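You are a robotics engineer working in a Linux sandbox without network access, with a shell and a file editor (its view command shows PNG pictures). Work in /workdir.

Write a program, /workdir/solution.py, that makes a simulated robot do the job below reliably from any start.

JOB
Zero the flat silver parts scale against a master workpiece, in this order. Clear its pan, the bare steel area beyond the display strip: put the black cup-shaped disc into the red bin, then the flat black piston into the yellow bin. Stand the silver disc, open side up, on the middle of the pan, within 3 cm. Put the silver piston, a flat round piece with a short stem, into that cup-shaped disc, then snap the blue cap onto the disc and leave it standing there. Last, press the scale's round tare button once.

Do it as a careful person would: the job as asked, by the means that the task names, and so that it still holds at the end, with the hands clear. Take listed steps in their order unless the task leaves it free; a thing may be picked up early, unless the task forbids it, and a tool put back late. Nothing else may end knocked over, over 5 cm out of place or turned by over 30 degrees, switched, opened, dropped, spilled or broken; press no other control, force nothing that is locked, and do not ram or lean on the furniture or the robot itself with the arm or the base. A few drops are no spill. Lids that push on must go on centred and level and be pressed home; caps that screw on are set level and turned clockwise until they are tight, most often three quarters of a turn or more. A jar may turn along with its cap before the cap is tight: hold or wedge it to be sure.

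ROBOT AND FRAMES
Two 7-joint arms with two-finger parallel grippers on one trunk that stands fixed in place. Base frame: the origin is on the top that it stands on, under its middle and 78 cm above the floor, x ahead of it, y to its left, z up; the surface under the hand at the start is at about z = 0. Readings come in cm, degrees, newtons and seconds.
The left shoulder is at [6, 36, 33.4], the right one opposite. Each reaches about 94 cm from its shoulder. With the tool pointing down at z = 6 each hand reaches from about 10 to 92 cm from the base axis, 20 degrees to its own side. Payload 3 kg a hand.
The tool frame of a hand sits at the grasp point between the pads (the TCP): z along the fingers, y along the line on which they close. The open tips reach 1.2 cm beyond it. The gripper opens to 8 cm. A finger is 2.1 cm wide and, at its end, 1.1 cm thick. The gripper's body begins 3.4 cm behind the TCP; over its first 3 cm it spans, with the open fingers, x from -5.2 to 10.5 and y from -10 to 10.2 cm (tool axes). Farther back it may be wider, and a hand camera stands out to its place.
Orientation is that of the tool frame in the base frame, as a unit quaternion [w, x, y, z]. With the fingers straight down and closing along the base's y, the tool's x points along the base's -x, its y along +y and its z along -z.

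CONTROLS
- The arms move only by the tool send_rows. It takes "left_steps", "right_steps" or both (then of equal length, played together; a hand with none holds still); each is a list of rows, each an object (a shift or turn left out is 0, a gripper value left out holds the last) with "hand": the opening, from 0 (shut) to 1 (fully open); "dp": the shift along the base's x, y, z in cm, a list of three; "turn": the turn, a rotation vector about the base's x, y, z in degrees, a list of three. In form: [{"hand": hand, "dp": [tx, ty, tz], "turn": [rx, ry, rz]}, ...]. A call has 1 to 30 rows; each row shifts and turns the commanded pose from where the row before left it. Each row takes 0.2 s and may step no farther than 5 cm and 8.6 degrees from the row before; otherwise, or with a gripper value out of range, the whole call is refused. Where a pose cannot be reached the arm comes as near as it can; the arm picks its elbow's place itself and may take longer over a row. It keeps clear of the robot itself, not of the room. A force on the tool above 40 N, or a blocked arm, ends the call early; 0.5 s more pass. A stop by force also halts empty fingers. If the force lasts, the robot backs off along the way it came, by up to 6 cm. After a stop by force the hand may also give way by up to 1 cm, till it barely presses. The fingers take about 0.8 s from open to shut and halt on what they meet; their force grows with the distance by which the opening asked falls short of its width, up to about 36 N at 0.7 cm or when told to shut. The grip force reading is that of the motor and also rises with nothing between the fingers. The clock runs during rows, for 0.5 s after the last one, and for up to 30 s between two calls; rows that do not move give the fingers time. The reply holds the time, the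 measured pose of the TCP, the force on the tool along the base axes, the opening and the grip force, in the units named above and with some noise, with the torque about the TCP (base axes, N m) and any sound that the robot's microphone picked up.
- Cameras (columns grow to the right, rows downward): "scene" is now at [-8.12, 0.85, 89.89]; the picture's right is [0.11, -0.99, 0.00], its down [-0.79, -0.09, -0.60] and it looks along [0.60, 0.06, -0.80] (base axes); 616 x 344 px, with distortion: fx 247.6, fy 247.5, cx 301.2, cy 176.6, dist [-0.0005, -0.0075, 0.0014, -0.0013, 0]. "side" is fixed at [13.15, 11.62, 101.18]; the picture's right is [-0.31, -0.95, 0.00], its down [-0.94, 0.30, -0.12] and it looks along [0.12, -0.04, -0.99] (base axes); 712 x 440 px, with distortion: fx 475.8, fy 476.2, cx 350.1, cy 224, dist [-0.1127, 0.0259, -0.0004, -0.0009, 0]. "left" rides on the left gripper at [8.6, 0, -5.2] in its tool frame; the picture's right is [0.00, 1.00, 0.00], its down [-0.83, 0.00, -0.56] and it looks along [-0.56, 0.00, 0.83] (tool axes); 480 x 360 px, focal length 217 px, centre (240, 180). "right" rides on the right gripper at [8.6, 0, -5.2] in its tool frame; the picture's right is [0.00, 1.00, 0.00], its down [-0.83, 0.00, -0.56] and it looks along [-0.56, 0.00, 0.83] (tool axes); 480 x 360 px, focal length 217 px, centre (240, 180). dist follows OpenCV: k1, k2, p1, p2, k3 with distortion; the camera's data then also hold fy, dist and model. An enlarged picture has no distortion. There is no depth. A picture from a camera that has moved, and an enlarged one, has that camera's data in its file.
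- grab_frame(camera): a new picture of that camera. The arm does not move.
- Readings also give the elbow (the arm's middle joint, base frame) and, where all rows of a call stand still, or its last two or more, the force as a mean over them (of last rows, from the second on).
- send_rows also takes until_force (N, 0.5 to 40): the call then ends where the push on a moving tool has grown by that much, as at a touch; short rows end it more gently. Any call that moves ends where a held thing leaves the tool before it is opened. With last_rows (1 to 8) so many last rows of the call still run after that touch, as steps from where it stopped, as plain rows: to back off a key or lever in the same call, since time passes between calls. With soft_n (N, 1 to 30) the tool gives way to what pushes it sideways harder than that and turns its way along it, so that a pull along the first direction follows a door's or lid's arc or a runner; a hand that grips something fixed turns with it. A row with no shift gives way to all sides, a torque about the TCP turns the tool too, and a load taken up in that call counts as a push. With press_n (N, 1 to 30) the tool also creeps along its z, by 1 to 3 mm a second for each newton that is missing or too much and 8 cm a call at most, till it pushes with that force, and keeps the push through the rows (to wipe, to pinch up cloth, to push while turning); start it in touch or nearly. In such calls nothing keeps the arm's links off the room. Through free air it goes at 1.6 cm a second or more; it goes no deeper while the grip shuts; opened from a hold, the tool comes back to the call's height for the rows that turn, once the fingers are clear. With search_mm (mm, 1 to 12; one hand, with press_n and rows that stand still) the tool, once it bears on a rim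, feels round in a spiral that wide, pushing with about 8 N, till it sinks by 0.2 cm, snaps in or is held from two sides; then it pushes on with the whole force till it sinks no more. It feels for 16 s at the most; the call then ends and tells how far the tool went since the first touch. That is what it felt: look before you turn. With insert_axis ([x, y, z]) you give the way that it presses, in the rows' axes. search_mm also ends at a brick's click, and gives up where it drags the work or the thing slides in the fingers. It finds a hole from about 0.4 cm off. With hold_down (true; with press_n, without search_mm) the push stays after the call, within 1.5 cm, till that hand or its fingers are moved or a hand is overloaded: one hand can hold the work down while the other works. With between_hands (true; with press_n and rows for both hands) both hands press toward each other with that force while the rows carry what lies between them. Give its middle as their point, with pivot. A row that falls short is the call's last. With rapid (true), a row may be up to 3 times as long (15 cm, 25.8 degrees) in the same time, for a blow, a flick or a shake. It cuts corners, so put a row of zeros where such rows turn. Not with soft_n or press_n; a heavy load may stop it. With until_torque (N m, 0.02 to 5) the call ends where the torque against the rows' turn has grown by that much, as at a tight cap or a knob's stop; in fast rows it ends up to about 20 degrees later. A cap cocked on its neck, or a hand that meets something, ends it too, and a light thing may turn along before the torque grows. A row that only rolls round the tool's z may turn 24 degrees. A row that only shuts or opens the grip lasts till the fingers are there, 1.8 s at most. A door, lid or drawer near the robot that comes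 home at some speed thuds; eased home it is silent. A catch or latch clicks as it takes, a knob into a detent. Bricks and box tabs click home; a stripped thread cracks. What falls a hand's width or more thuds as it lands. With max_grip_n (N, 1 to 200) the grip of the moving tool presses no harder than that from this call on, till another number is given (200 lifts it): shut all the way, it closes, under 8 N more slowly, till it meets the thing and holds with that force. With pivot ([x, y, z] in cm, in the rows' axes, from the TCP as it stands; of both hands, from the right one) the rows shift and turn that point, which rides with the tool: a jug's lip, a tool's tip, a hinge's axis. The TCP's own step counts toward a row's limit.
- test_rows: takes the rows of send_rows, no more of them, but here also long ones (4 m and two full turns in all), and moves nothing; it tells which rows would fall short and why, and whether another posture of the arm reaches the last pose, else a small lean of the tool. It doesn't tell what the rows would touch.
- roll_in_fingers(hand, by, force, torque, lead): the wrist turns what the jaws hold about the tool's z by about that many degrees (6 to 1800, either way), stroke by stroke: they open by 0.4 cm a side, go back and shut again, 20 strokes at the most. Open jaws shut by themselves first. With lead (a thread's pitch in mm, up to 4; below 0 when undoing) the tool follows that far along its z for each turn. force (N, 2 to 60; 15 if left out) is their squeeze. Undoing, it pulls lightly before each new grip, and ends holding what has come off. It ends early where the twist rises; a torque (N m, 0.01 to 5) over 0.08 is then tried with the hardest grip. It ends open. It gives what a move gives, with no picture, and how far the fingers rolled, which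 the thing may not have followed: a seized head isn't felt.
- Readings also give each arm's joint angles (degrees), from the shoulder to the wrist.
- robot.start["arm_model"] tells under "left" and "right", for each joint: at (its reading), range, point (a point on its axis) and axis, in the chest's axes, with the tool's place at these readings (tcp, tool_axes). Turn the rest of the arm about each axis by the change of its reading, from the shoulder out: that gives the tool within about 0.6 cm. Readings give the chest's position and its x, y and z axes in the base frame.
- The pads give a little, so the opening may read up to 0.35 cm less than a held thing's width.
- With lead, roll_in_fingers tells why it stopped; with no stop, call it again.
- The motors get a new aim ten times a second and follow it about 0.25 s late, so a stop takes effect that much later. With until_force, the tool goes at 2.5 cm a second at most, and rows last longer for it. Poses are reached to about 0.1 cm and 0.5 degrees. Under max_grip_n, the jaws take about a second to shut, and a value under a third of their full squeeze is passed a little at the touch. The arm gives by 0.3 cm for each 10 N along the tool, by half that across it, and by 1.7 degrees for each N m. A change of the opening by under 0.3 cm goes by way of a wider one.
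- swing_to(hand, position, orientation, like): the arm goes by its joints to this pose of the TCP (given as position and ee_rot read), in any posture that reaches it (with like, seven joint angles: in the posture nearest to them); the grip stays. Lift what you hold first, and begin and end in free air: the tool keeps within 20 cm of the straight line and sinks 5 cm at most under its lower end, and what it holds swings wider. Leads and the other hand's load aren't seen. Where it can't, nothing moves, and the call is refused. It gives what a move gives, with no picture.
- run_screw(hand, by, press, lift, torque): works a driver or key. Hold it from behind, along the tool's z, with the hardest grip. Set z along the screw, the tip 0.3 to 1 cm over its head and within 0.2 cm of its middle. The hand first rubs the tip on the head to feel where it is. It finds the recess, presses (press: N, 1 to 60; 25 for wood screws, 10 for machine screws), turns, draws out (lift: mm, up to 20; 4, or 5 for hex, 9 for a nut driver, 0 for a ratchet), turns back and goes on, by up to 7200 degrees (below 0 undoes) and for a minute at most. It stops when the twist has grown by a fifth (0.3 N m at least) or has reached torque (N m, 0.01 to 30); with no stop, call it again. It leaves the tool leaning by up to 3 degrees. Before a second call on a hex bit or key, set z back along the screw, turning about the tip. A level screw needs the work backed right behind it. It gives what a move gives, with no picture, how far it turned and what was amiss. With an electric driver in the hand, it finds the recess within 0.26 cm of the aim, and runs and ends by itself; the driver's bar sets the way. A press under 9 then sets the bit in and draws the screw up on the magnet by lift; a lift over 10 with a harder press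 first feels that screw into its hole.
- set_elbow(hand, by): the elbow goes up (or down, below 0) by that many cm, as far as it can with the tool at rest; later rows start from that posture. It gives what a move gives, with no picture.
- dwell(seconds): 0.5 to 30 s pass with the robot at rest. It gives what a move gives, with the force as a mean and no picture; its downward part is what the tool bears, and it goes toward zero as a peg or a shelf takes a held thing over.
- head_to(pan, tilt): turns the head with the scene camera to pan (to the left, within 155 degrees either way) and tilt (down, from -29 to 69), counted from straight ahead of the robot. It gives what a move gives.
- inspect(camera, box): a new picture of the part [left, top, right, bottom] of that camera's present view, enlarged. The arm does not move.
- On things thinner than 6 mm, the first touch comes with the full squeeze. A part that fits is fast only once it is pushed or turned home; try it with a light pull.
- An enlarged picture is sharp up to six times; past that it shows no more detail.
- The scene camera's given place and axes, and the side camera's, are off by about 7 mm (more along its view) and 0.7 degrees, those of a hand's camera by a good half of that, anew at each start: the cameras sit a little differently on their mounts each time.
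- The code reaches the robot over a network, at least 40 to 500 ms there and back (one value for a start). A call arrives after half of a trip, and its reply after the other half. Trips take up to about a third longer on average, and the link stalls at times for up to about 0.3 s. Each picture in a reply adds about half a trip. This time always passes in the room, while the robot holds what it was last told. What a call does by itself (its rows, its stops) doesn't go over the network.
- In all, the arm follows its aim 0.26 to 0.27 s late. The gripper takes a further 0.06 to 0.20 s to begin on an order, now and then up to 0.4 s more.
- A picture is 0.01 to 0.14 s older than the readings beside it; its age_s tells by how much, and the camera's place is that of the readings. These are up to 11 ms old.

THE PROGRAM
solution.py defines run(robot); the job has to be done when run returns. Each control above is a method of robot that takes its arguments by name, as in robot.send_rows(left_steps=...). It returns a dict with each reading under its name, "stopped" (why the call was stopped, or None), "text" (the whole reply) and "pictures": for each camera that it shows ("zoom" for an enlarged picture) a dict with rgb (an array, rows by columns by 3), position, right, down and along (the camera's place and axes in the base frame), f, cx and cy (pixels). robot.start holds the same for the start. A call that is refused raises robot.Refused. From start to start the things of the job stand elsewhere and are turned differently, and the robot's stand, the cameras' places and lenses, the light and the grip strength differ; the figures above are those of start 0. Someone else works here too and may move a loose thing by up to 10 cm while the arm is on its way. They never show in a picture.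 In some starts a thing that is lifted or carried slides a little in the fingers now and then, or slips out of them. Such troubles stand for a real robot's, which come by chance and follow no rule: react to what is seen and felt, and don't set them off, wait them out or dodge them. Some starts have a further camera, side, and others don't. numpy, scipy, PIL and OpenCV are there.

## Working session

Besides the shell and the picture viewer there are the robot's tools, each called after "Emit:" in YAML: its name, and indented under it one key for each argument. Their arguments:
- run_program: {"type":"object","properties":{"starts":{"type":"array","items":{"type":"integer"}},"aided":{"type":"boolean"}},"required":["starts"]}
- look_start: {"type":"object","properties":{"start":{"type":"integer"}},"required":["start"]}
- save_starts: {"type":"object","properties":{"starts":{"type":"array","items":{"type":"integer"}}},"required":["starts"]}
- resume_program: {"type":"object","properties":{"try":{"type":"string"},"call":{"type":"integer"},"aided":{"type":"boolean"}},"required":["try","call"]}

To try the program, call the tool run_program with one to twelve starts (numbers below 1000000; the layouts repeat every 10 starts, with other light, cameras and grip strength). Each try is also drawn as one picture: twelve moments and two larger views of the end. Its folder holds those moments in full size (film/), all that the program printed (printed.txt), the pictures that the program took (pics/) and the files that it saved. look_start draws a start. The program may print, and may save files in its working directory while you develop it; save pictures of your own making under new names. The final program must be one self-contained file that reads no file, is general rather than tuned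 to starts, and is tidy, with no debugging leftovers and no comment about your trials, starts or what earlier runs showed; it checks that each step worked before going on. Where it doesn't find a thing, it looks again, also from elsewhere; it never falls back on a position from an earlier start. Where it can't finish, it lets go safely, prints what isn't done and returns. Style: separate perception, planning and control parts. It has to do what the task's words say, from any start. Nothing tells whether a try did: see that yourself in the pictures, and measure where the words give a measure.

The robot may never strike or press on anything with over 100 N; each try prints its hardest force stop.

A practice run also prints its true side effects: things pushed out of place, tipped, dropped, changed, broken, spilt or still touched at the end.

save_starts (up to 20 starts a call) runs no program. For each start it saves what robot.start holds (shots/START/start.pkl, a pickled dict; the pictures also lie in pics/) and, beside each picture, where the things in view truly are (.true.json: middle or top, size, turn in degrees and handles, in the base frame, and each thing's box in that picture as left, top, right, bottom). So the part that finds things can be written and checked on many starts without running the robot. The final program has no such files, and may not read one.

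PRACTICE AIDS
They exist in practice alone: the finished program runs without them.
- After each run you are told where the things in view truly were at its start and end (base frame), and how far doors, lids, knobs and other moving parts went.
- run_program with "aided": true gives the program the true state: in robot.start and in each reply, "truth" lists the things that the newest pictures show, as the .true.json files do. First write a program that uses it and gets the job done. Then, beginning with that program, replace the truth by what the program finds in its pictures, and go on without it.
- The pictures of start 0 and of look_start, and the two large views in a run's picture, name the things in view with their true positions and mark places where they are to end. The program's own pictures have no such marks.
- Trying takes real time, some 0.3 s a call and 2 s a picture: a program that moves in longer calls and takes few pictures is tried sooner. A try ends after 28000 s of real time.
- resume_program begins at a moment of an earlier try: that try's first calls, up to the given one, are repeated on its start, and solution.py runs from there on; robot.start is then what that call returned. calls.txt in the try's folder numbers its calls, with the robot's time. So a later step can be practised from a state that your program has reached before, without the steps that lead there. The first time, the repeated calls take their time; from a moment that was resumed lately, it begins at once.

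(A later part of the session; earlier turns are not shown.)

View /workdir/runs/076_start205/film.png

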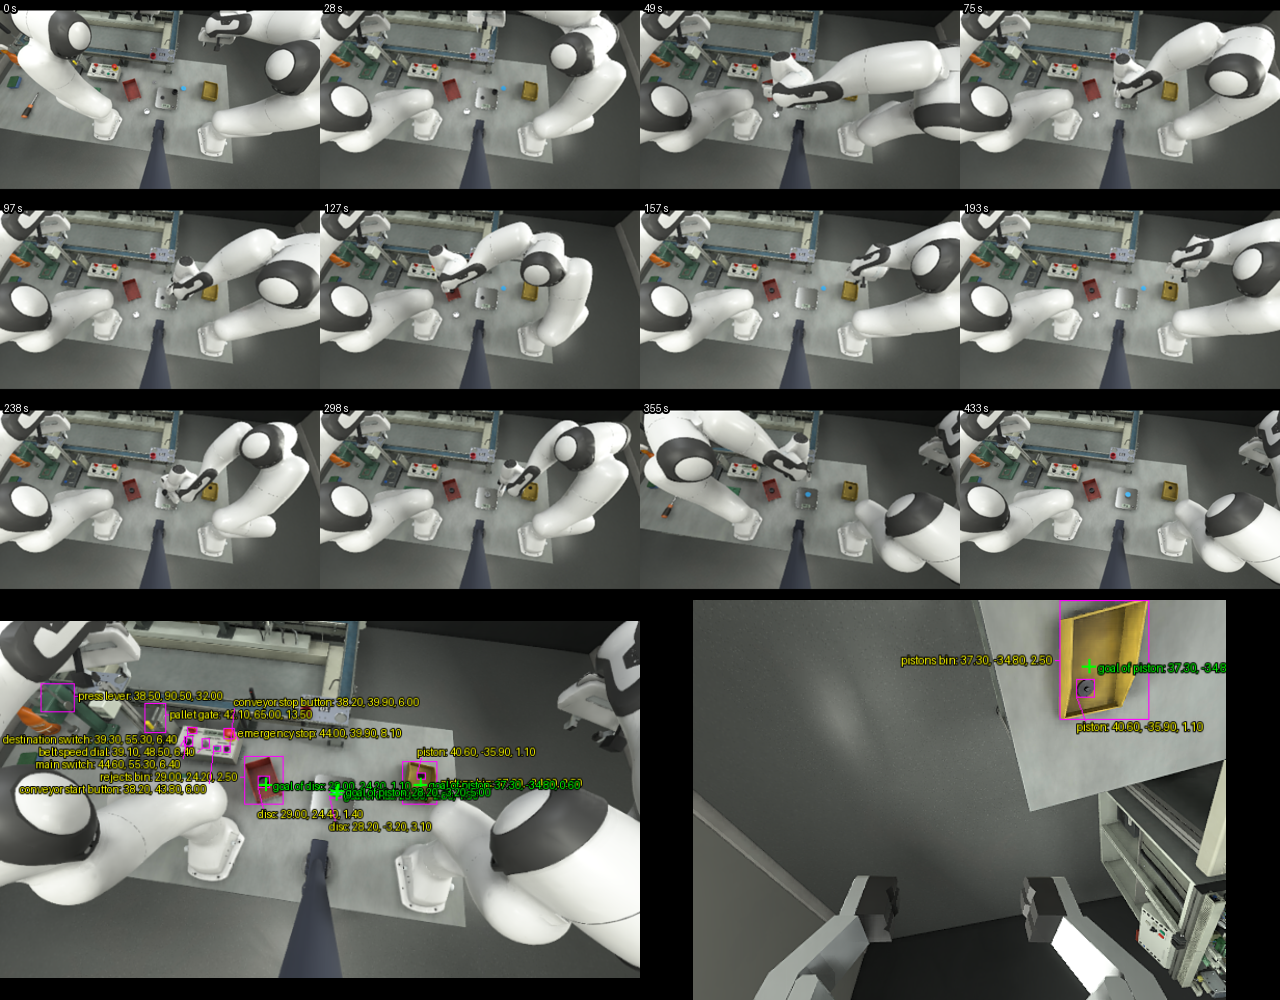

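View /workdir/runs/076_start209/film.png

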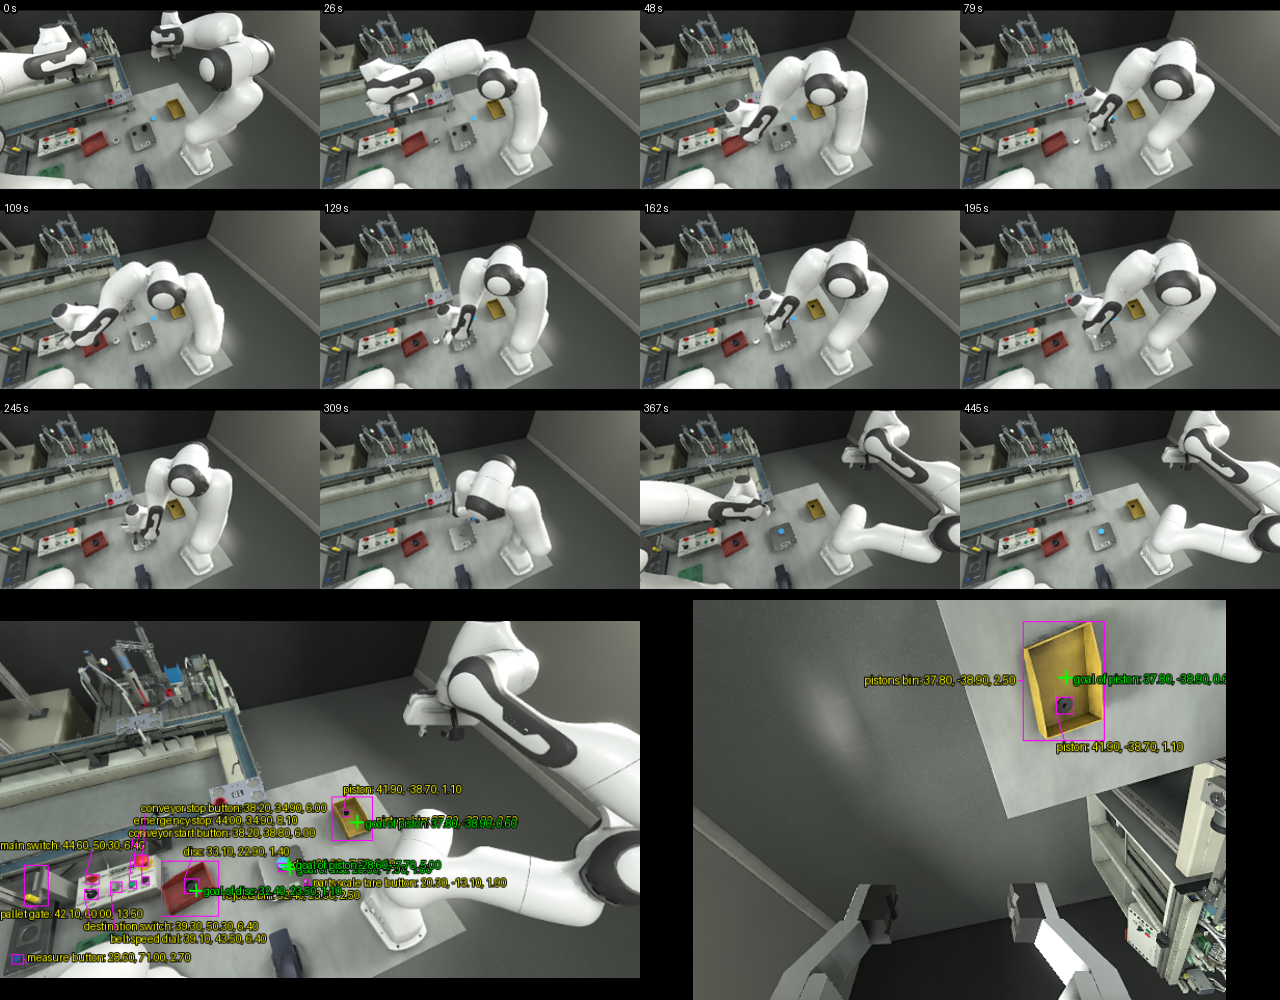

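Emit:
run_program:
  starts: [41230,52341,63452,74563,85674,96785,107896,218907,329018,430129,541235,652346]

```text
start 41230: the program ran to its end; ended at 315 s after 178 calls; force stops 0; side effects: none; picture: runs/077_start41230/film.png
truly, at the start (base frame, cm): disc middle [30.8, 6.7, 2.9], turned -151.0 degrees; rejects bin middle [39.5, 31.0, 2.5], turned -84.0 degrees; piston middle [36.3, 13.3, 2.6], turned -117.0 degrees; pistons bin middle [49.5, -13.6, 2.5], turned 88.0 degrees; disc middle [25.3, 22.3, 1.3], turned 169.0 degrees; parts scale pan top [33.3, 10.2, 1.8], turned -90.0 degrees; piston middle [48.0, 10.4, 0.8], turned -123.0 degrees; parts scale tare button middle [25.3, 5.0, 1.9], slid to -0.0 (shut 0.0, open 0.2); emergency stop middle [49.0, 44.9, 8.1], slid to 0.0 (shut 0.0, open 0.8); pallet plate middle [59.5, 9.8, 13.0], turned 0.0 degrees; conveyor stop button middle [43.2, 44.9, 6.0], slid to -0.0 (shut 0.0, open 0.4); conveyor start button middle [43.2, 48.8, 6.0], slid to -0.0 (shut 0.0, open 0.4); belt speed dial middle [44.1, 53.5, 6.4], turned to 0.0 degrees (shut -45.0, open 45.0); disc middle [56.4, 16.1, 16.1], turned 0.0 degrees; destination switch middle [44.3, 60.3, 6.4], turned to -45.0 degrees (shut -45.0, open 45.0); main switch middle [49.6, 60.3, 6.4], turned to 90.0 degrees (shut 0.0, open 90.0)
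truly, at the end (base frame, cm): disc middle [39.7, 31.6, 1.4], turned 179.0 degrees; rejects bin middle [39.5, 31.0, 2.5], turned -84.0 degrees; piston middle [49.6, -13.0, 1.1], turned -146.0 degrees; pistons bin middle [49.5, -13.6, 2.5], turned 88.0 degrees; disc middle [33.5, 10.3, 3.1], turned 176.0 degrees; parts scale pan top [33.3, 10.2, 1.8], turned -90.0 degrees; piston middle [33.4, 10.3, 3.1], turned -121.0 degrees; parts scale tare button middle [25.3, 5.0, 1.9], slid to -0.0 (shut 0.0, open 0.2); pallet gate middle [47.1, 70.0, 13.5], slid to 0.0 (shut 0.0, open 2.4); belt speed dial middle [44.1, 53.5, 6.4], turned to 0.0 degrees (shut -45.0, open 45.0); destination switch middle [44.3, 60.3, 6.4], turned to -45.0 degrees (shut -45.0, open 45.0); conveyor start button middle [43.2, 48.8, 6.0], slid to -0.0 (shut 0.0, open 0.4); main switch middle [49.6, 60.3, 6.4], turned to 90.0 degrees (shut 0.0, open 90.0); emergency stop middle [49.0, 44.9, 8.1], slid to 0.0 (shut 0.0, open 0.8); conveyor stop button middle [43.2, 44.9, 6.0], slid to -0.0 (shut 0.0, open 0.4); disc tray middle [26.5, 60.0, 0.8], turned 0.0 degrees
truly, parts that move: parts scale tare button slides from 0 (shut) to 2 (open) mm: -0 at the start, -0 to -0 on the way, -0 at the end; emergency stop slides from 0 (shut) to 8 (open) mm: 0 at the start, 0 to 0 on the way, 0 at the end; conveyor stop button slides from 0 (shut) to 4 (open) mm: -0 at the start, -0 to -0 on the way, -0 at the end; conveyor start button slides from 0 (shut) to 4 (open) mm: -0 at the start, -0 to -0 on the way, -0 at the end; belt speed dial turns from -45 (shut) to 45 (open) degrees: 0 at the start, 0 to 0 on the way, 0 at the end; destination switch turns from -45 (shut) to 45 (open) degrees: -45 at the start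, -45 to -45 on the way, -45 at the end; main switch turns from 0 (shut) to 90 (open) degrees: 90 at the start, 90 to 90 on the way, 90 at the end; pallet gate slides from 0 (shut) to 24 (open) mm: 0 at the start, 0 to 0 on the way, 0 at the end
Done.

start 52341: the program ran to its end; ended at 387 s after 213 calls; force stops 0; side effects: none; picture: runs/077_start52341/film.png
truly, at the start (base frame, cm): disc middle [26.0, -6.3, 2.9], turned 133.0 degrees; rejects bin middle [30.3, 30.7, 2.5], turned 11.0 degrees; piston middle [30.8, 4.4, 2.6], turned 67.0 degrees; pistons bin middle [35.9, -24.0, 2.5], turned -4.0 degrees; disc middle [24.5, 16.5, 1.3], turned -167.0 degrees; parts scale pan top [28.3, -0.5, 1.8], turned -90.0 degrees; piston middle [39.4, 4.1, 0.8], turned -43.0 degrees; parts scale tare button middle [20.3, -5.7, 1.9], slid to -0.0 (shut 0.0, open 0.2); disc middle [51.4, 16.1, 16.1], turned 0.0 degrees; pallet plate middle [54.5, 9.8, 13.0], turned 0.0 degrees; emergency stop middle [44.0, 44.9, 8.1], slid to 0.0 (shut 0.0, open 0.8); cap middle [37.0, -12.5, 0.4], turned 0.0 degrees; belt speed dial middle [39.1, 53.5, 6.4], turned to 0.0 degrees (shut -45.0, open 45.0); main switch middle [44.6, 60.3, 6.4], turned to 90.0 degrees (shut 0.0, open 90.0); destination switch middle [39.3, 60.3, 6.4], turned to -45.0 degrees (shut -45.0, open 45.0)
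truly, at the end (base frame, cm): disc middle [30.4, 30.7, 1.4], turned 153.0 degrees; rejects bin middle [30.3, 30.7, 2.5], turned 11.0 degrees; piston middle [35.6, -23.3, 1.1], turned 57.0 degrees; pistons bin middle [35.9, -24.0, 2.5], turned -4.0 degrees; disc middle [28.5, 0.0, 3.1], turned -162.0 degrees; parts scale pan top [28.3, -0.5, 1.8], turned -90.0 degrees; piston middle [28.5, -0.1, 3.1], turned -42.0 degrees; parts scale tare button middle [20.3, -5.7, 1.9], slid to -0.0 (shut 0.0, open 0.2); pallet gate middle [42.1, 70.0, 13.5], slid to 0.0 (shut 0.0, open 2.4); belt speed dial middle [39.1, 53.5, 6.4], turned to 0.0 degrees (shut -45.0, open 45.0); destination switch middle [39.3, 60.3, 6.4], turned to -45.0 degrees (shut -45.0, open 45.0); main switch middle [44.6, 60.3, 6.4], turned to 90.0 degrees (shut 0.0, open 90.0); emergency stop middle [44.0, 44.9, 8.1], slid to 0.0 (shut 0.0, open 0.8); press lever middle [38.5, 95.5, 32.0], turned to -0.0 degrees (shut 0.0, open 90.0); disc tray middle [21.5, 60.0, 0.8], turned 0.0 degrees
truly, parts that move: parts scale tare button slides from 0 (shut) to 2 (open) mm: -0 at the start, -0 to -0 on the way, -0 at the end; emergency stop slides from 0 (shut) to 8 (open) mm: 0 at the start, 0 to 0 on the way, 0 at the end; belt speed dial turns from -45 (shut) to 45 (open) degrees: 0 at the start, 0 to 0 on the way, 0 at the end; main switch turns from 0 (shut) to 90 (open) degrees: 90 at the start, 90 to 90 on the way, 90 at the end; destination switch turns from -45 (shut) to 45 (open) degrees: -45 at the start, -45 to -45 on the way, -45 at the end; pallet gate slides from 0 (shut) to 24 (open) mm: 0 at the start, 0 to 0 on the way, 0 at the end; conveyor stop button slides from 0 (shut) to 4 (open) mm: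 -0 at the start, -0 to -0 on the way, -0 at the end; conveyor start button slides from 0 (shut) to 4 (open) mm: -0 at the start, -0 to -0 on the way, -0 at the end
Done.

start 63452: the program ran to its end; ended at 414 s after 206 calls; force stops 0; side effects: none; picture: runs/077_start63452/film.png
truly, at the start (base frame, cm): disc middle [26.4, -9.1, 2.9], turned 82.0 degrees; rejects bin middle [28.5, 18.9, 2.5], turned -75.0 degrees; piston middle [24.3, -2.6, 2.6], turned -93.0 degrees; pistons bin middle [39.5, -29.2, 2.5], turned 172.0 degrees; disc middle [15.5, 9.5, 1.3], turned 166.0 degrees; parts scale pan top [23.3, -4.8, 1.8], turned -90.0 degrees; piston middle [35.5, -1.4, 0.8], turned -10.0 degrees; parts scale tare button middle [15.3, -10.0, 1.9], slid to -0.0 (shut 0.0, open 0.2); disc middle [46.4, 11.1, 16.1], turned 0.0 degrees; pallet plate middle [49.5, 4.8, 13.0], turned 0.0 degrees; emergency stop middle [39.0, 39.9, 8.1], slid to 0.0 (shut 0.0, open 0.8); cap middle [32.0, -16.8, 0.4], turned 0.0 degrees
truly, at the end (base frame, cm): disc middle [28.5, 19.5, 1.4], turned 62.0 degrees; rejects bin middle [28.5, 18.9, 2.5], turned -75.0 degrees; piston middle [39.2, -29.4, 1.1], turned -94.0 degrees; pistons bin middle [39.5, -29.2, 2.5], turned 172.0 degrees; disc middle [22.9, -4.2, 3.1], turned 165.0 degrees; parts scale pan top [23.3, -4.8, 1.8], turned -90.0 degrees; piston middle [22.9, -4.2, 3.1], turned 30.0 degrees; parts scale tare button middle [15.3, -10.0, 1.9], slid to -0.0 (shut 0.0, open 0.2); pallet gate middle [37.1, 65.0, 13.5], slid to 0.0 (shut 0.0, open 2.4); press lever middle [33.5, 90.5, 32.0], turned to -0.0 degrees (shut 0.0, open 90.0); destination switch middle [34.3, 55.3, 6.4], turned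 to -45.0 degrees (shut -45.0, open 45.0); main switch middle [39.6, 55.3, 6.4], turned to 90.0 degrees (shut 0.0, open 90.0); belt speed dial middle [34.1, 48.5, 6.4], turned to 0.0 degrees (shut -45.0, open 45.0); emergency stop middle [39.0, 39.9, 8.1], slid to 0.0 (shut 0.0, open 0.8); conveyor start button middle [33.2, 43.8, 6.0], slid to -0.0 (shut 0.0, open 0.4); conveyor stop button middle [33.2, 39.9, 6.0], slid to -0.0 (shut 0.0, open 0.4)
truly, parts that move: parts scale tare button slides from 0 (shut) to 2 (open) mm: -0 at the start, -0 to -0 on the way, -0 at the end; emergency stop slides from 0 (shut) to 8 (open) mm: 0 at the start, 0 to 0 on the way, 0 at the end; pallet gate slides from 0 (shut) to 24 (open) mm: 0 at the start, 0 to 0 on the way, 0 at the end; destination switch turns from -45 (shut) to 45 (open) degrees: -45 at the start, -45 to -45 on the way, -45 at the end; main switch turns from 0 (shut) to 90 (open) degrees: 90 at the start, 90 to 90 on the way, 90 at the end; belt speed dial turns from -45 (shut) to 45 (open) degrees: 0 at the start, 0 to 0 on the way, 0 at the end; conveyor start button slides from 0 (shut) to 4 (open) mm: -0 at the start, -0 to -0 on the way, -0 at the end; conveyor stop button slides from 0 (shut) to 4 (open) mm: -0 at the start, -0 to -0 on the way, -0 at the end
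Done.

start 74563: the program ran to its end; ended at 336 s after 214 calls; force stops 0; side effects: none; picture: runs/077_start74563/film.png
truly, at the start (base frame, cm): disc middle [25.1, 2.6, 2.9], turned -81.0 degrees; rejects bin middle [26.4, 27.0, 2.5], turned -171.0 degrees; piston middle [23.5, 10.1, 2.6], turned 99.0 degrees; pistons bin middle [40.6, -28.5, 2.5], turned 78.0 degrees; disc middle [17.5, 17.0, 1.3], turned 0.0 degrees; parts scale pan top [20.8, 6.1, 1.8], turned -90.0 degrees; piston middle [36.9, 4.2, 0.8], turned -70.0 degrees; parts scale tare button middle [12.8, 0.9, 1.9], slid to -0.0 (shut 0.0, open 0.2); emergency stop middle [39.0, 44.9, 8.1], slid to 0.0 (shut 0.0, open 0.8); pallet plate middle [49.5, 9.8, 13.0], turned 0.0 degrees; conveyor stop button middle [33.2, 44.9, 6.0], slid to -0.0 (shut 0.0, open 0.4); conveyor start button middle [33.2, 48.8, 6.0], slid to -0.0 (shut 0.0, open 0.4); belt speed dial middle [34.1, 53.5, 6.4], turned to 0.0 degrees (shut -45.0, open 45.0); disc middle [46.4, 16.1, 16.1], turned 0.0 degrees; main switch middle [39.6, 60.3, 6.4], turned to 90.0 degrees (shut 0.0, open 90.0); destination switch middle [34.3, 60.3, 6.4], turned to -45.0 degrees (shut -45.0, open 45.0)
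truly, at the end (base frame, cm): disc middle [26.7, 27.2, 1.4], turned -41.0 degrees; rejects bin middle [26.4, 27.0, 2.5], turned -171.0 degrees; piston middle [40.9, -26.7, 1.1], turned 49.0 degrees; pistons bin middle [40.6, -28.5, 2.5], turned 77.0 degrees; disc middle [21.0, 6.6, 3.1], turned -6.0 degrees; parts scale pan top [20.8, 6.1, 1.8], turned -90.0 degrees; piston middle [21.0, 6.6, 3.1], turned -67.0 degrees; parts scale tare button middle [12.8, 0.9, 1.9], slid to -0.0 (shut 0.0, open 0.2); pallet gate middle [37.1, 70.0, 13.5], slid to 0.0 (shut 0.0, open 2.4); destination switch middle [34.3, 60.3, 6.4], turned to -45.0 degrees (shut -45.0, open 45.0); belt speed dial middle [34.1, 53.5, 6.4], turned to 0.0 degrees (shut -45.0, open 45.0); main switch middle [39.6, 60.3, 6.4], turned to 90.0 degrees (shut 0.0, open 90.0); emergency stop middle [39.0, 44.9, 8.1], slid to 0.0 (shut 0.0, open 0.8); conveyor start button middle [33.2, 48.8, 6.0], slid to -0.0 (shut 0.0, open 0.4); conveyor stop button middle [33.2, 44.9, 6.0], slid to -0.0 (shut 0.0, open 0.4)
truly, parts that move: parts scale tare button slides from 0 (shut) to 2 (open) mm: -0 at the start, -0 to -0 on the way, -0 at the end; emergency stop slides from 0 (shut) to 8 (open) mm: 0 at the start, 0 to 0 on the way, 0 at the end; conveyor stop button slides from 0 (shut) to 4 (open) mm: -0 at the start, -0 to -0 on the way, -0 at the end; conveyor start button slides from 0 (shut) to 4 (open) mm: -0 at the start, -0 to -0 on the way, -0 at the end; belt speed dial turns from -45 (shut) to 45 (open) degrees: 0 at the start, 0 to 0 on the way, 0 at the end; main switch turns from 0 (shut) to 90 (open) degrees: 90 at the start, 90 to 90 on the way, 90 at the end; destination switch turns from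 -45 (shut) to 45 (open) degrees: -45 at the start, -45 to -45 on the way, -45 at the end; pallet gate slides from 0 (shut) to 24 (open) mm: 0 at the start, 0 to 0 on the way, 0 at the end
Setback: the scale does not read zero.
Done.

start 85674: the program ran to its end; ended at 319 s after 192 calls; force stops 0; side effects: none; picture: runs/077_start85674/film.png
truly, at the start (base frame, cm): disc middle [21.8, 0.5, 2.9], turned -160.0 degrees; rejects bin middle [32.3, 23.0, 2.5], turned -165.0 degrees; piston middle [18.1, 7.2, 2.6], turned 32.0 degrees; pistons bin middle [38.4, -29.0, 2.5], turned -23.0 degrees; disc middle [16.5, 18.2, 1.3], turned -55.0 degrees; parts scale pan top [23.3, 5.5, 1.8], turned -90.0 degrees; piston middle [35.9, 7.1, 0.8], turned -166.0 degrees; parts scale tare button middle [15.3, 0.3, 1.9], slid to -0.0 (shut 0.0, open 0.2); pallet plate middle [49.5, 4.8, 13.0], turned 0.0 degrees; emergency stop middle [39.0, 39.9, 8.1], slid to 0.0 (shut 0.0, open 0.8); disc middle [46.4, 11.1, 16.1], turned 0.0 degrees; main switch middle [39.6, 55.3, 6.4], turned to 90.0 degrees (shut 0.0, open 90.0); conveyor stop button middle [33.2, 39.9, 6.0], slid to -0.0 (shut 0.0, open 0.4); conveyor start button middle [33.2, 43.8, 6.0], slid to -0.0 (shut 0.0, open 0.4); belt speed dial middle [34.1, 48.5, 6.4], turned to 0.0 degrees (shut -45.0, open 45.0); pallet gate middle [37.1, 65.0, 13.5], slid to 0.0 (shut 0.0, open 2.4)
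truly, at the end (base frame, cm): disc middle [32.4, 23.9, 1.4], turned -149.0 degrees; rejects bin middle [32.3, 23.0, 2.5], turned -165.0 degrees; piston middle [38.4, -29.2, 1.1], turned 5.0 degrees; pistons bin middle [38.4, -29.0, 2.5], turned -23.0 degrees; disc middle [23.2, 5.5, 3.1], turned -30.0 degrees; parts scale pan top [23.3, 5.5, 1.8], turned -90.0 degrees; piston middle [23.2, 5.5, 3.1], turned -155.0 degrees; parts scale tare button middle [15.3, 0.3, 1.9], slid to -0.0 (shut 0.0, open 0.2); pallet gate middle [37.1, 65.0, 13.5], slid to 0.0 (shut 0.0, open 2.4); press lever middle [33.5, 90.5, 32.0], turned to -0.0 degrees (shut 0.0, open 90.0); destination switch middle [34.3, 55.3, 6.4], turned to -45.0 degrees (shut -45.0, open 45.0); main switch middle [39.6, 55.3, 6.4], turned to 90.0 degrees (shut 0.0, open 90.0); belt speed dial middle [34.1, 48.5, 6.4], turned to 0.0 degrees (shut -45.0, open 45.0); emergency stop middle [39.0, 39.9, 8.1], slid to 0.0 (shut 0.0, open 0.8); conveyor start button middle [33.2, 43.8, 6.0], slid to -0.0 (shut 0.0, open 0.4); conveyor stop button middle [33.2, 39.9, 6.0], slid to -0.0 (shut 0.0, open 0.4)
truly, parts that move: parts scale tare button slides from 0 (shut) to 2 (open) mm: -0 at the start, -0 to -0 on the way, -0 at the end; emergency stop slides from 0 (shut) to 8 (open) mm: 0 at the start, 0 to 0 on the way, 0 at the end; main switch turns from 0 (shut) to 90 (open) degrees: 90 at the start, 90 to 90 on the way, 90 at the end; conveyor stop button slides from 0 (shut) to 4 (open) mm: -0 at the start, -0 to -0 on the way, -0 at the end; conveyor start button slides from 0 (shut) to 4 (open) mm: -0 at the start, -0 to -0 on the way, -0 at the end; belt speed dial turns from -45 (shut) to 45 (open)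 degrees: 0 at the start, 0 to 0 on the way, 0 at the end; pallet gate slides from 0 (shut) to 24 (open) mm: 0 at the start, 0 to 0 on the way, 0 at the end; destination switch turns from -45 (shut) to 45 (open) degrees: -45 at the start, -45 to -45 on the way, -45 at the end
Done.

start 96785: the program ran to its end; ended at 483 s after 227 calls; force stops 0; side effects: none; picture: runs/077_start96785/film.png
truly, at the start (base frame, cm): disc middle [31.8, -8.2, 2.9], turned 38.0 degrees; rejects bin middle [29.0, 24.2, 2.5], turned -152.0 degrees; piston middle [26.2, 0.4, 2.6], turned -75.0 degrees; pistons bin middle [37.3, -34.8, 2.5], turned -7.0 degrees; disc middle [13.9, 10.1, 1.3], turned 53.0 degrees; parts scale pan top [28.3, -2.8, 1.8], turned -90.0 degrees; piston middle [39.3, 8.5, 0.8], turned 19.0 degrees; parts scale tare button middle [20.3, -8.0, 1.9], slid to -0.0 (shut 0.0, open 0.2); disc middle [51.4, 11.1, 16.1], turned 0.0 degrees; pallet plate middle [54.5, 4.8, 13.0], turned 0.0 degrees; emergency stop middle [44.0, 39.9, 8.1], slid to 0.0 (shut 0.0, open 0.8); cap middle [37.0, -14.9, 0.4], turned 0.0 degrees; conveyor stop button middle [38.2, 39.9, 6.0], slid to -0.0 (shut 0.0, open 0.4); conveyor start button middle [38.2, 43.8, 6.0], slid to -0.0 (shut 0.0, open 0.4); belt speed dial middle [39.1, 48.5, 6.4], turned to 0.0 degrees (shut -45.0, open 45.0); main switch middle [44.6, 55.3, 6.4], turned to 90.0 degrees (shut 0.0, open 90.0)
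truly, at the end (base frame, cm): disc middle [29.0, 24.5, 1.4], turned 87.0 degrees; rejects bin middle [29.0, 24.2, 2.5], turned -152.0 degrees; piston middle [39.7, -34.7, 1.1], turned -95.0 degrees; pistons bin middle [37.3, -34.8, 2.5], turned -7.0 degrees; disc middle [28.6, -2.9, 3.1], turned 47.0 degrees; parts scale pan top [28.3, -2.8, 1.8], turned -90.0 degrees; piston middle [28.5, -2.9, 3.1], turned 17.0 degrees; parts scale tare button middle [20.3, -8.0, 1.9], slid to -0.0 (shut 0.0, open 0.2); pallet gate middle [42.1, 65.0, 13.5], slid to 0.0 (shut 0.0, open 2.4); destination switch middle [39.3, 55.3, 6.4], turned to -45.0 degrees (shut -45.0, open 45.0); belt speed dial middle [39.1, 48.5, 6.4], turned to 0.0 degrees (shut -45.0, open 45.0); main switch middle [44.6, 55.3, 6.4], turned to 90.0 degrees (shut 0.0, open 90.0); conveyor start button middle [38.2, 43.8, 6.0], slid to -0.0 (shut 0.0, open 0.4); emergency stop middle [44.0, 39.9, 8.1], slid to 0.0 (shut 0.0, open 0.8); conveyor stop button middle [38.2, 39.9, 6.0], slid to -0.0 (shut 0.0, open 0.4); disc tray middle [21.5, 55.0, 0.8], turned 0.0 degrees
truly, parts that move: parts scale tare button slides from 0 (shut) to 2 (open) mm: -0 at the start, -0 to -0 on the way, -0 at the end; emergency stop slides from 0 (shut) to 8 (open) mm: 0 at the start, 0 to 0 on the way, 0 at the end; conveyor stop button slides from 0 (shut) to 4 (open) mm: -0 at the start, -0 to -0 on the way, -0 at the end; conveyor start button slides from 0 (shut) to 4 (open) mm: -0 at the start, -0 to -0 on the way, -0 at the end; belt speed dial turns from -45 (shut) to 45 (open) degrees: 0 at the start, 0 to 0 on the way, 0 at the end; main switch turns from 0 (shut) to 90 (open) degrees: 90 at the start, 90 to 90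 on the way, 90 at the end; pallet gate slides from 0 (shut) to 24 (open) mm: 0 at the start, 0 to 0 on the way, 0 at the end; destination switch turns from -45 (shut) to 45 (open) degrees: -45 at the start, -45 to -45 on the way, -45 at the end
Done.

start 107896: the program ran to its end; ended at 350 s after 185 calls; force stops 0; side effects: none; picture: runs/077_start107896/film.png
truly, at the start (base frame, cm): disc middle [26.9, 1.2, 2.9], turned -35.0 degrees; rejects bin middle [38.2, 29.2, 2.5], turned -23.0 degrees; piston middle [35.4, 6.0, 2.6], turned 106.0 degrees; pistons bin middle [41.5, -18.4, 2.5], turned 107.0 degrees; disc middle [19.7, 17.7, 1.3], turned -88.0 degrees; parts scale pan top [31.8, 6.1, 1.8], turned -90.0 degrees; piston middle [40.5, 10.0, 0.8], turned 0.0 degrees; parts scale tare button middle [23.8, 0.9, 1.9], slid to -0.0 (shut 0.0, open 0.2); emergency stop middle [39.0, 44.9, 8.1], slid to 0.0 (shut 0.0, open 0.8); conveyor stop button middle [33.2, 44.9, 6.0], slid to -0.0 (shut 0.0, open 0.4); conveyor start button middle [33.2, 48.8, 6.0], slid to -0.0 (shut 0.0, open 0.4); belt speed dial middle [34.1, 53.5, 6.4], turned to 0.0 degrees (shut -45.0, open 45.0); main switch middle [39.6, 60.3, 6.4], turned to 90.0 degrees (shut 0.0, open 90.0); disc middle [46.4, 16.1, 16.1], turned 0.0 degrees; destination switch middle [34.3, 60.3, 6.4], turned to -45.0 degrees (shut -45.0, open 45.0); pallet plate middle [49.5, 9.8, 13.0], turned 0.0 degrees
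truly, at the end (base frame, cm): disc middle [38.2, 29.2, 1.4], turned 3.0 degrees; rejects bin middle [38.2, 29.2, 2.5], turned -23.0 degrees; piston middle [41.3, -18.9, 1.1], turned 107.0 degrees; pistons bin middle [41.5, -18.4, 2.5], turned 107.0 degrees; disc middle [32.3, 6.2, 3.1], turned -141.0 degrees; parts scale pan top [31.8, 6.1, 1.8], turned -90.0 degrees; piston middle [32.3, 6.2, 3.1], turned 12.0 degrees; parts scale tare button middle [23.8, 0.9, 1.9], slid to -0.0 (shut 0.0, open 0.2); pallet gate middle [37.1, 70.0, 13.5], slid to 0.0 (shut 0.0, open 2.4); destination switch middle [34.3, 60.3, 6.4], turned to -45.0 degrees (shut -45.0, open 45.0); belt speed dial middle [34.1, 53.5, 6.4], turned to 0.0 degrees (shut -45.0, open 45.0); main switch middle [39.6, 60.3, 6.4], turned to 90.0 degrees (shut 0.0, open 90.0); emergency stop middle [39.0, 44.9, 8.1], slid to 0.0 (shut 0.0, open 0.8); conveyor start button middle [33.2, 48.8, 6.0], slid to -0.0 (shut 0.0, open 0.4); conveyor stop button middle [33.2, 44.9, 6.0], slid to -0.0 (shut 0.0, open 0.4); disc tray middle [16.5, 60.0, 0.8], turned 0.0 degrees
truly, parts that move: parts scale tare button slides from 0 (shut) to 2 (open) mm: -0 at the start, -0 to -0 on the way, -0 at the end; emergency stop slides from 0 (shut) to 8 (open) mm: 0 at the start, 0 to 0 on the way, 0 at the end; conveyor stop button slides from 0 (shut) to 4 (open) mm: -0 at the start, -0 to -0 on the way, -0 at the end; conveyor start button slides from 0 (shut) to 4 (open) mm: -0 at the start, -0 to -0 on the way, -0 at the end; belt speed dial turns from -45 (shut) to 45 (open) degrees: 0 at the start, 0 to 0 on the way, 0 at the end; main switch turns from 0 (shut) to 90 (open) degrees: 90 at the start, 90 to 90 on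 the way, 90 at the end; destination switch turns from -45 (shut) to 45 (open) degrees: -45 at the start, -45 to -45 on the way, -45 at the end; pallet gate slides from 0 (shut) to 24 (open) mm: 0 at the start, 0 to 0 on the way, 0 at the end
Done.

start 218907: the program ran to its end; ended at 331 s after 182 calls; force stops 0; side effects: none; picture: runs/077_start218907/film.png
truly, at the start (base frame, cm): disc middle [40.8, 1.3, 2.9], turned -11.0 degrees; rejects bin middle [38.3, 28.0, 2.5], turned 21.0 degrees; piston middle [37.0, 6.8, 2.6], turned -168.0 degrees; pistons bin middle [47.9, -24.4, 2.5], turned 166.0 degrees; disc middle [34.9, 14.4, 1.3], turned 76.0 degrees; parts scale pan top [36.7, 1.1, 1.8], turned -90.0 degrees; piston middle [47.3, 9.6, 0.8], turned 2.0 degrees; parts scale tare button middle [28.7, -4.1, 1.9], slid to -0.0 (shut 0.0, open 0.2); disc middle [56.4, 11.1, 16.1], turned 0.0 degrees; emergency stop middle [49.0, 39.9, 8.1], slid to 0.0 (shut 0.0, open 0.8); conveyor stop button middle [43.2, 39.9, 6.0], slid to -0.0 (shut 0.0, open 0.4); conveyor start button middle [43.2, 43.8, 6.0], slid to -0.0 (shut 0.0, open 0.4); pallet plate middle [59.5, 4.8, 13.0], turned 0.0 degrees; belt speed dial middle [44.1, 48.5, 6.4], turned to 0.0 degrees (shut -45.0, open 45.0); cap middle [45.4, -11.0, 0.4], turned 0.0 degrees; main switch middle [49.6, 55.3, 6.4], turned to 90.0 degrees (shut 0.0, open 90.0)
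truly, at the end (base frame, cm): disc middle [38.1, 27.5, 1.4], turned 9.0 degrees; rejects bin middle [38.2, 28.0, 2.5], turned 21.0 degrees; piston middle [48.0, -25.4, 1.1], turned -172.0 degrees; pistons bin middle [47.9, -24.4, 2.5], turned 166.0 degrees; disc middle [36.4, 1.5, 3.1], turned 81.0 degrees; parts scale pan top [36.7, 1.1, 1.8], turned -90.0 degrees; piston middle [36.4, 1.5, 3.1], turned 1.0 degrees; parts scale tare button middle [28.7, -4.1, 1.9], slid to -0.0 (shut 0.0, open 0.2); pallet gate middle [47.1, 65.0, 13.5], slid to 0.0 (shut 0.0, open 2.4); press lever middle [43.5, 90.5, 32.0], turned to -0.0 degrees (shut 0.0, open 90.0); destination switch middle [44.3, 55.3, 6.4], turned to -45.0 degrees (shut -45.0, open 45.0); belt speed dial middle [44.1, 48.5, 6.4], turned to 0.0 degrees (shut -45.0, open 45.0); main switch middle [49.6, 55.3, 6.4], turned to 90.0 degrees (shut 0.0, open 90.0); conveyor start button middle [43.2, 43.8, 6.0], slid to -0.0 (shut 0.0, open 0.4); emergency stop middle [49.0, 39.9, 8.1], slid to 0.0 (shut 0.0, open 0.8); conveyor stop button middle [43.2, 39.9, 6.0], slid to -0.0 (shut 0.0, open 0.4)
truly, parts that move: parts scale tare button slides from 0 (shut) to 2 (open) mm: -0 at the start, -0 to -0 on the way, -0 at the end; emergency stop slides from 0 (shut) to 8 (open) mm: 0 at the start, 0 to 0 on the way, 0 at the end; conveyor stop button slides from 0 (shut) to 4 (open) mm: -0 at the start, -0 to -0 on the way, -0 at the end; conveyor start button slides from 0 (shut) to 4 (open) mm: -0 at the start, -0 to -0 on the way, -0 at the end; belt speed dial turns from -45 (shut) to 45 (open) degrees: 0 at the start, 0 to 0 on the way, 0 at the end; main switch turns from 0 (shut) to 90 (open) degrees: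 90 at the start, 90 to 90 on the way, 90 at the end; pallet gate slides from 0 (shut) to 24 (open) mm: 0 at the start, 0 to 0 on the way, 0 at the end; destination switch turns from -45 (shut) to 45 (open) degrees: -45 at the start, -45 to -45 on the way, -45 at the end
Done.

start 329018: the program ran to its end; ended at 383 s after 216 calls; force stops 0; side effects: none; picture: runs/077_start329018/film.png
truly, at the start (base frame, cm): disc middle [22.1, -13.1, 2.9], turned 97.0 degrees; rejects bin middle [23.7, 18.7, 2.5], turned -157.0 degrees; piston middle [23.3, -4.4, 2.6], turned 0.0 degrees; pistons bin middle [27.2, -35.9, 2.5], turned -140.0 degrees; disc middle [14.9, 6.4, 1.3], turned 97.0 degrees; parts scale pan top [23.3, -7.9, 1.8], turned -90.0 degrees; piston middle [39.8, 0.6, 0.8], turned 28.0 degrees; parts scale tare button middle [15.3, -13.1, 1.9], slid to -0.0 (shut 0.0, open 0.2); disc middle [46.4, 11.1, 16.1], turned 0.0 degrees; pallet plate middle [49.5, 4.8, 13.0], turned 0.0 degrees; cap middle [32.0, -20.0, 0.4], turned 0.0 degrees; emergency stop middle [39.0, 39.9, 8.1], slid to 0.0 (shut 0.0, open 0.8)
truly, at the end (base frame, cm): disc middle [23.7, 19.0, 1.4], turned 137.0 degrees; rejects bin middle [23.7, 18.7, 2.5], turned -157.0 degrees; piston middle [28.3, -33.9, 1.1], turned 20.0 degrees; pistons bin middle [27.2, -35.9, 2.5], turned -140.0 degrees; disc middle [23.2, -7.4, 3.1], turned 90.0 degrees; parts scale pan top [23.3, -7.9, 1.8], turned -90.0 degrees; piston middle [23.2, -7.4, 3.1], turned 28.0 degrees; parts scale tare button middle [15.3, -13.1, 1.9], slid to -0.0 (shut 0.0, open 0.2); pallet gate middle [37.1, 65.0, 13.5], slid to 0.0 (shut 0.0, open 2.4); destination switch middle [34.3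, 55.3, 6.4], turned to -45.0 degrees (shut -45.0, open 45.0); main switch middle [39.6, 55.3, 6.4], turned to 90.0 degrees (shut 0.0, open 90.0); belt speed dial middle [34.1, 48.5, 6.4], turned to 0.0 degrees (shut -45.0, open 45.0); emergency stop middle [39.0, 39.9, 8.1], slid to 0.0 (shut 0.0, open 0.8); conveyor start button middle [33.2, 43.8, 6.0], slid to -0.0 (shut 0.0, open 0.4); conveyor stop button middle [33.2, 39.9, 6.0], slid to -0.0 (shut 0.0, open 0.4); disc tray middle [16.5, 55.0, 0.8], turned 0.0 degrees
truly, parts that move: parts scale tare button slides from 0 (shut) to 2 (open) mm: -0 at the start, -0 to -0 on the way, -0 at the end; emergency stop slides from 0 (shut) to 8 (open) mm: 0 at the start, 0 to 0 on the way, 0 at the end; pallet gate slides from 0 (shut) to 24 (open) mm: 0 at the start, 0 to 0 on the way, 0 at the end; destination switch turns from -45 (shut) to 45 (open) degrees: -45 at the start, -45 to -45 on the way, -45 at the end; main switch turns from 0 (shut) to 90 (open) degrees: 90 at the start, 90 to 90 on the way, 90 at the end; belt speed dial turns from -45 (shut) to 45 (open) degrees: 0 at the start, 0 to 0 on the way, 0 at the end; conveyor start button slides from 0 (shut) to 4 (open) mm: -0 at the start, -0 to -0 on the way, -0 at the end; conveyor stop button slides from 0 (shut) to 4 (open) mm: -0 at the start, -0 to -0 on the way, -0 at the end
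Done.

start 430129: the program ran to its end; ended at 379 s after 213 calls; force stops 0; side effects: none; picture: runs/077_start430129/film.png
truly, at the start (base frame, cm): disc middle [30.7, -10.6, 2.9], turned 72.0 degrees; rejects bin middle [32.4, 23.5, 2.5], turned 101.0 degrees; piston middle [29.7, -3.0, 2.6], turned 47.0 degrees; pistons bin middle [37.8, -38.9, 2.5], turned -180.0 degrees; disc middle [29.2, 9.7, 1.3], turned -141.0 degrees; parts scale pan top [28.3, -7.9, 1.8], turned -90.0 degrees; piston middle [44.6, 0.3, 0.8], turned -21.0 degrees; parts scale tare button middle [20.3, -13.1, 1.9], slid to -0.0 (shut 0.0, open 0.2); disc middle [51.4, 6.1, 16.1], turned 0.0 degrees; pallet plate middle [54.5, -0.2, 13.0], turned 0.0 degrees; emergency stop middle [44.0, 34.9, 8.1], slid to 0.0 (shut 0.0, open 0.8); conveyor stop button middle [38.2, 34.9, 6.0], slid to -0.0 (shut 0.0, open 0.4); conveyor start button middle [38.2, 38.8, 6.0], slid to -0.0 (shut 0.0, open 0.4); belt speed dial middle [39.1, 43.5, 6.4], turned to 0.0 degrees (shut -45.0, open 45.0); main switch middle [44.6, 50.3, 6.4], turned to 90.0 degrees (shut 0.0, open 90.0); cap middle [37.0, -19.9, 0.4], turned 0.0 degrees
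truly, at the end (base frame, cm): disc middle [32.0, 23.4, 1.4], turned 43.0 degrees; rejects bin middle [32.4, 23.5, 2.5], turned 101.0 degrees; piston middle [40.2, -38.8, 1.1], turned -5.0 degrees; pistons bin middle [37.8, -38.9, 2.5], turned -180.0 degrees; disc middle [28.7, -7.9, 3.1], turned -140.0 degrees; parts scale pan top [28.3, -7.9, 1.8], turned -90.0 degrees; piston middle [28.6, -7.8, 3.1], turned -51.0 degrees; parts scale tare button middle [20.3, -13.1, 1.9], slid to -0.0 (shut 0.0, open 0.2); pallet gate middle [42.1, 60.0, 13.5], slid to 0.0 (shut 0.0, open 2.4); destination switch middle [39.3, 50.3, 6.4], turned to -45.0 degrees (shut -45.0, open 45.0); main switch middle [44.6, 50.3, 6.4], turned to 90.0 degrees (shut 0.0, open 90.0); belt speed dial middle [39.1, 43.5, 6.4], turned to 0.0 degrees (shut -45.0, open 45.0); press ram middle [35.0, 90.0, 19.5], slid to 0.0 (shut 0.0, open 6.6); conveyor start button middle [38.2, 38.8, 6.0], slid to -0.0 (shut 0.0, open 0.4); emergency stop middle [44.0, 34.9, 8.1], slid to 0.0 (shut 0.0, open 0.8); measure button middle [28.6, 71.0, 2.7], slid to -0.0 (shut 0.0, open 0.4)
truly, parts that move: parts scale tare button slides from 0 (shut) to 2 (open) mm: -0 at the start, -0 to -0 on the way, -0 at the end; emergency stop slides from 0 (shut) to 8 (open) mm: 0 at the start, 0 to 0 on the way, 0 at the end; conveyor stop button slides from 0 (shut) to 4 (open) mm: -0 at the start, -0 to -0 on the way, -0 at the end; conveyor start button slides from 0 (shut) to 4 (open) mm: -0 at the start, -0 to -0 on the way, -0 at the end; belt speed dial turns from -45 (shut) to 45 (open) degrees: 0 at the start, 0 to 0 on the way, 0 at the end; main switch turns from 0 (shut) to 90 (open) degrees: 90 at the start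, 90 to 90 on the way, 90 at the end; pallet gate slides from 0 (shut) to 24 (open) mm: 0 at the start, 0 to 0 on the way, 0 at the end; destination switch turns from -45 (shut) to 45 (open) degrees: -45 at the start, -45 to -45 on the way, -45 at the end
Done.

start 541235: the program ran to its end; ended at 415 s after 211 calls; force stops 0; side effects: none; picture: runs/077_start541235/film.png
truly, at the start (base frame, cm): disc middle [31.8, -8.2, 2.9], turned 38.0 degrees; rejects bin middle [29.0, 24.2, 2.5], turned -152.0 degrees; piston middle [26.2, 0.4, 2.6], turned -75.0 degrees; pistons bin middle [37.3, -34.8, 2.5], turned -7.0 degrees; disc middle [13.9, 10.1, 1.3], turned 53.0 degrees; parts scale pan top [28.3, -2.8, 1.8], turned -90.0 degrees; piston middle [39.3, 8.5, 0.8], turned 19.0 degrees; parts scale tare button middle [20.3, -8.0, 1.9], slid to -0.0 (shut 0.0, open 0.2); disc middle [51.4, 11.1, 16.1], turned 0.0 degrees; pallet plate middle [54.5, 4.8, 13.0], turned 0.0 degrees; emergency stop middle [44.0, 39.9, 8.1], slid to 0.0 (shut 0.0, open 0.8); conveyor stop button middle [38.2, 39.9, 6.0], slid to -0.0 (shut 0.0, open 0.4); conveyor start button middle [38.2, 43.8, 6.0], slid to -0.0 (shut 0.0, open 0.4); cap middle [37.0, -14.9, 0.4], turned 0.0 degrees; belt speed dial middle [39.1, 48.5, 6.4], turned to 0.0 degrees (shut -45.0, open 45.0); main switch middle [44.6, 55.3, 6.4], turned to 90.0 degrees (shut 0.0, open 90.0)
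truly, at the end (base frame, cm): disc middle [29.2, 24.9, 1.4], turned 87.0 degrees; rejects bin middle [29.0, 24.2, 2.5], turned -152.0 degrees; piston middle [39.2, -35.1, 1.1], turned -106.0 degrees; pistons bin middle [37.3, -34.8, 2.5], turned -7.0 degrees; disc middle [28.1, -3.0, 3.1], turned 52.0 degrees; parts scale pan top [28.3, -2.8, 1.8], turned -90.0 degrees; piston middle [28.1, -3.0, 3.1], turned 21.0 degrees; parts scale tare button middle [20.3, -8.0, 1.9], slid to -0.0 (shut 0.0, open 0.2); pallet gate middle [42.1, 65.0, 13.5], slid to 0.0 (shut 0.0, open 2.4); destination switch middle [39.3, 55.3, 6.4], turned to -45.0 degrees (shut -45.0, open 45.0); belt speed dial middle [39.1, 48.5, 6.4], turned to 0.0 degrees (shut -45.0, open 45.0); main switch middle [44.6, 55.3, 6.4], turned to 90.0 degrees (shut 0.0, open 90.0); conveyor start button middle [38.2, 43.8, 6.0], slid to -0.0 (shut 0.0, open 0.4); emergency stop middle [44.0, 39.9, 8.1], slid to 0.0 (shut 0.0, open 0.8); conveyor stop button middle [38.2, 39.9, 6.0], slid to -0.0 (shut 0.0, open 0.4); disc tray middle [21.5, 55.0, 0.8], turned 0.0 degrees
truly, parts that move: parts scale tare button slides from 0 (shut) to 2 (open) mm: -0 at the start, -0 to -0 on the way, -0 at the end; emergency stop slides from 0 (shut) to 8 (open) mm: 0 at the start, 0 to 0 on the way, 0 at the end; conveyor stop button slides from 0 (shut) to 4 (open) mm: -0 at the start, -0 to -0 on the way, -0 at the end; conveyor start button slides from 0 (shut) to 4 (open) mm: -0 at the start, -0 to -0 on the way, -0 at the end; belt speed dial turns from -45 (shut) to 45 (open) degrees: 0 at the start, 0 to 0 on the way, 0 at the end; main switch turns from 0 (shut) to 90 (open) degrees: 90 at the start, 90 to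 90 on the way, 90 at the end; pallet gate slides from 0 (shut) to 24 (open) mm: 0 at the start, 0 to 0 on the way, 0 at the end; destination switch turns from -45 (shut) to 45 (open) degrees: -45 at the start, -45 to -45 on the way, -45 at the end
Done.

start 652346: the program ran to its end; ended at 349 s after 207 calls; force stops 0; side effects: none; picture: runs/077_start652346/film.png
truly, at the start (base frame, cm): disc middle [26.9, 1.2, 2.9], turned -35.0 degrees; rejects bin middle [38.2, 29.2, 2.5], turned -23.0 degrees; piston middle [35.4, 6.0, 2.6], turned 106.0 degrees; pistons bin middle [41.5, -18.4, 2.5], turned 107.0 degrees; disc middle [19.7, 17.7, 1.3], turned -88.0 degrees; parts scale pan top [31.8, 6.1, 1.8], turned -90.0 degrees; piston middle [40.5, 10.0, 0.8], turned 0.0 degrees; parts scale tare button middle [23.8, 0.9, 1.9], slid to -0.0 (shut 0.0, open 0.2); emergency stop middle [39.0, 44.9, 8.1], slid to 0.0 (shut 0.0, open 0.8); disc middle [46.4, 16.1, 16.1], turned 0.0 degrees; conveyor stop button middle [33.2, 44.9, 6.0], slid to -0.0 (shut 0.0, open 0.4); conveyor start button middle [33.2, 48.8, 6.0], slid to -0.0 (shut 0.0, open 0.4); main switch middle [39.6, 60.3, 6.4], turned to 90.0 degrees (shut 0.0, open 90.0); belt speed dial middle [34.1, 53.5, 6.4], turned to 0.0 degrees (shut -45.0, open 45.0); destination switch middle [34.3, 60.3, 6.4], turned to -45.0 degrees (shut -45.0, open 45.0); pallet plate middle [49.5, 9.8, 13.0], turned 0.0 degrees
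truly, at the end (base frame, cm): disc middle [36.7, 29.3, 1.4], turned -125.0 degrees; rejects bin middle [38.2, 29.2, 2.5], turned -23.0 degrees; piston middle [41.3, -18.5, 1.1], turned 113.0 degrees; pistons bin middle [41.5, -18.4, 2.5], turned 107.0 degrees; disc middle [31.8, 6.4, 3.1], turned -140.0 degrees; parts scale pan top [31.8, 6.1, 1.8], turned -90.0 degrees; piston middle [31.8, 6.4, 3.1], turned 11.0 degrees; parts scale tare button middle [23.8, 0.9, 1.9], slid to -0.0 (shut 0.0, open 0.2); pallet gate middle [37.1, 70.0, 13.5], slid to 0.0 (shut 0.0, open 2.4); destination switch middle [34.3, 60.3, 6.4], turned to -45.0 degrees (shut -45.0, open 45.0); belt speed dial middle [34.1, 53.5, 6.4], turned to 0.0 degrees (shut -45.0, open 45.0); main switch middle [39.6, 60.3, 6.4], turned to 90.0 degrees (shut 0.0, open 90.0); emergency stop middle [39.0, 44.9, 8.1], slid to 0.0 (shut 0.0, open 0.8); conveyor start button middle [33.2, 48.8, 6.0], slid to -0.0 (shut 0.0, open 0.4); conveyor stop button middle [33.2, 44.9, 6.0], slid to -0.0 (shut 0.0, open 0.4); press lever middle [33.5, 95.5, 32.0], turned to -0.0 degrees (shut 0.0, open 90.0)
truly, parts that move: parts scale tare button slides from 0 (shut) to 2 (open) mm: -0 at the start, -0 to -0 on the way, -0 at the end; emergency stop slides from 0 (shut) to 8 (open) mm: 0 at the start, 0 to 0 on the way, 0 at the end; conveyor stop button slides from 0 (shut) to 4 (open) mm: -0 at the start, -0 to -0 on the way, -0 at the end; conveyor start button slides from 0 (shut) to 4 (open) mm: -0 at the start, -0 to -0 on the way, -0 at the end; main switch turns from 0 (shut) to 90 (open) degrees: 90 at the start, 90 to 90 on the way, 90 at the end; belt speed dial turns from -45 (shut) to 45 (open)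 degrees: 0 at the start, 0 to 0 on the way, 0 at the end; destination switch turns from -45 (shut) to 45 (open) degrees: -45 at the start, -45 to -45 on the way, -45 at the end; pallet gate slides from 0 (shut) to 24 (open) mm: 0 at the start, 0 to 0 on the way, 0 at the end
Setback: the silver disc was no longer under the fingers.
Done.
```

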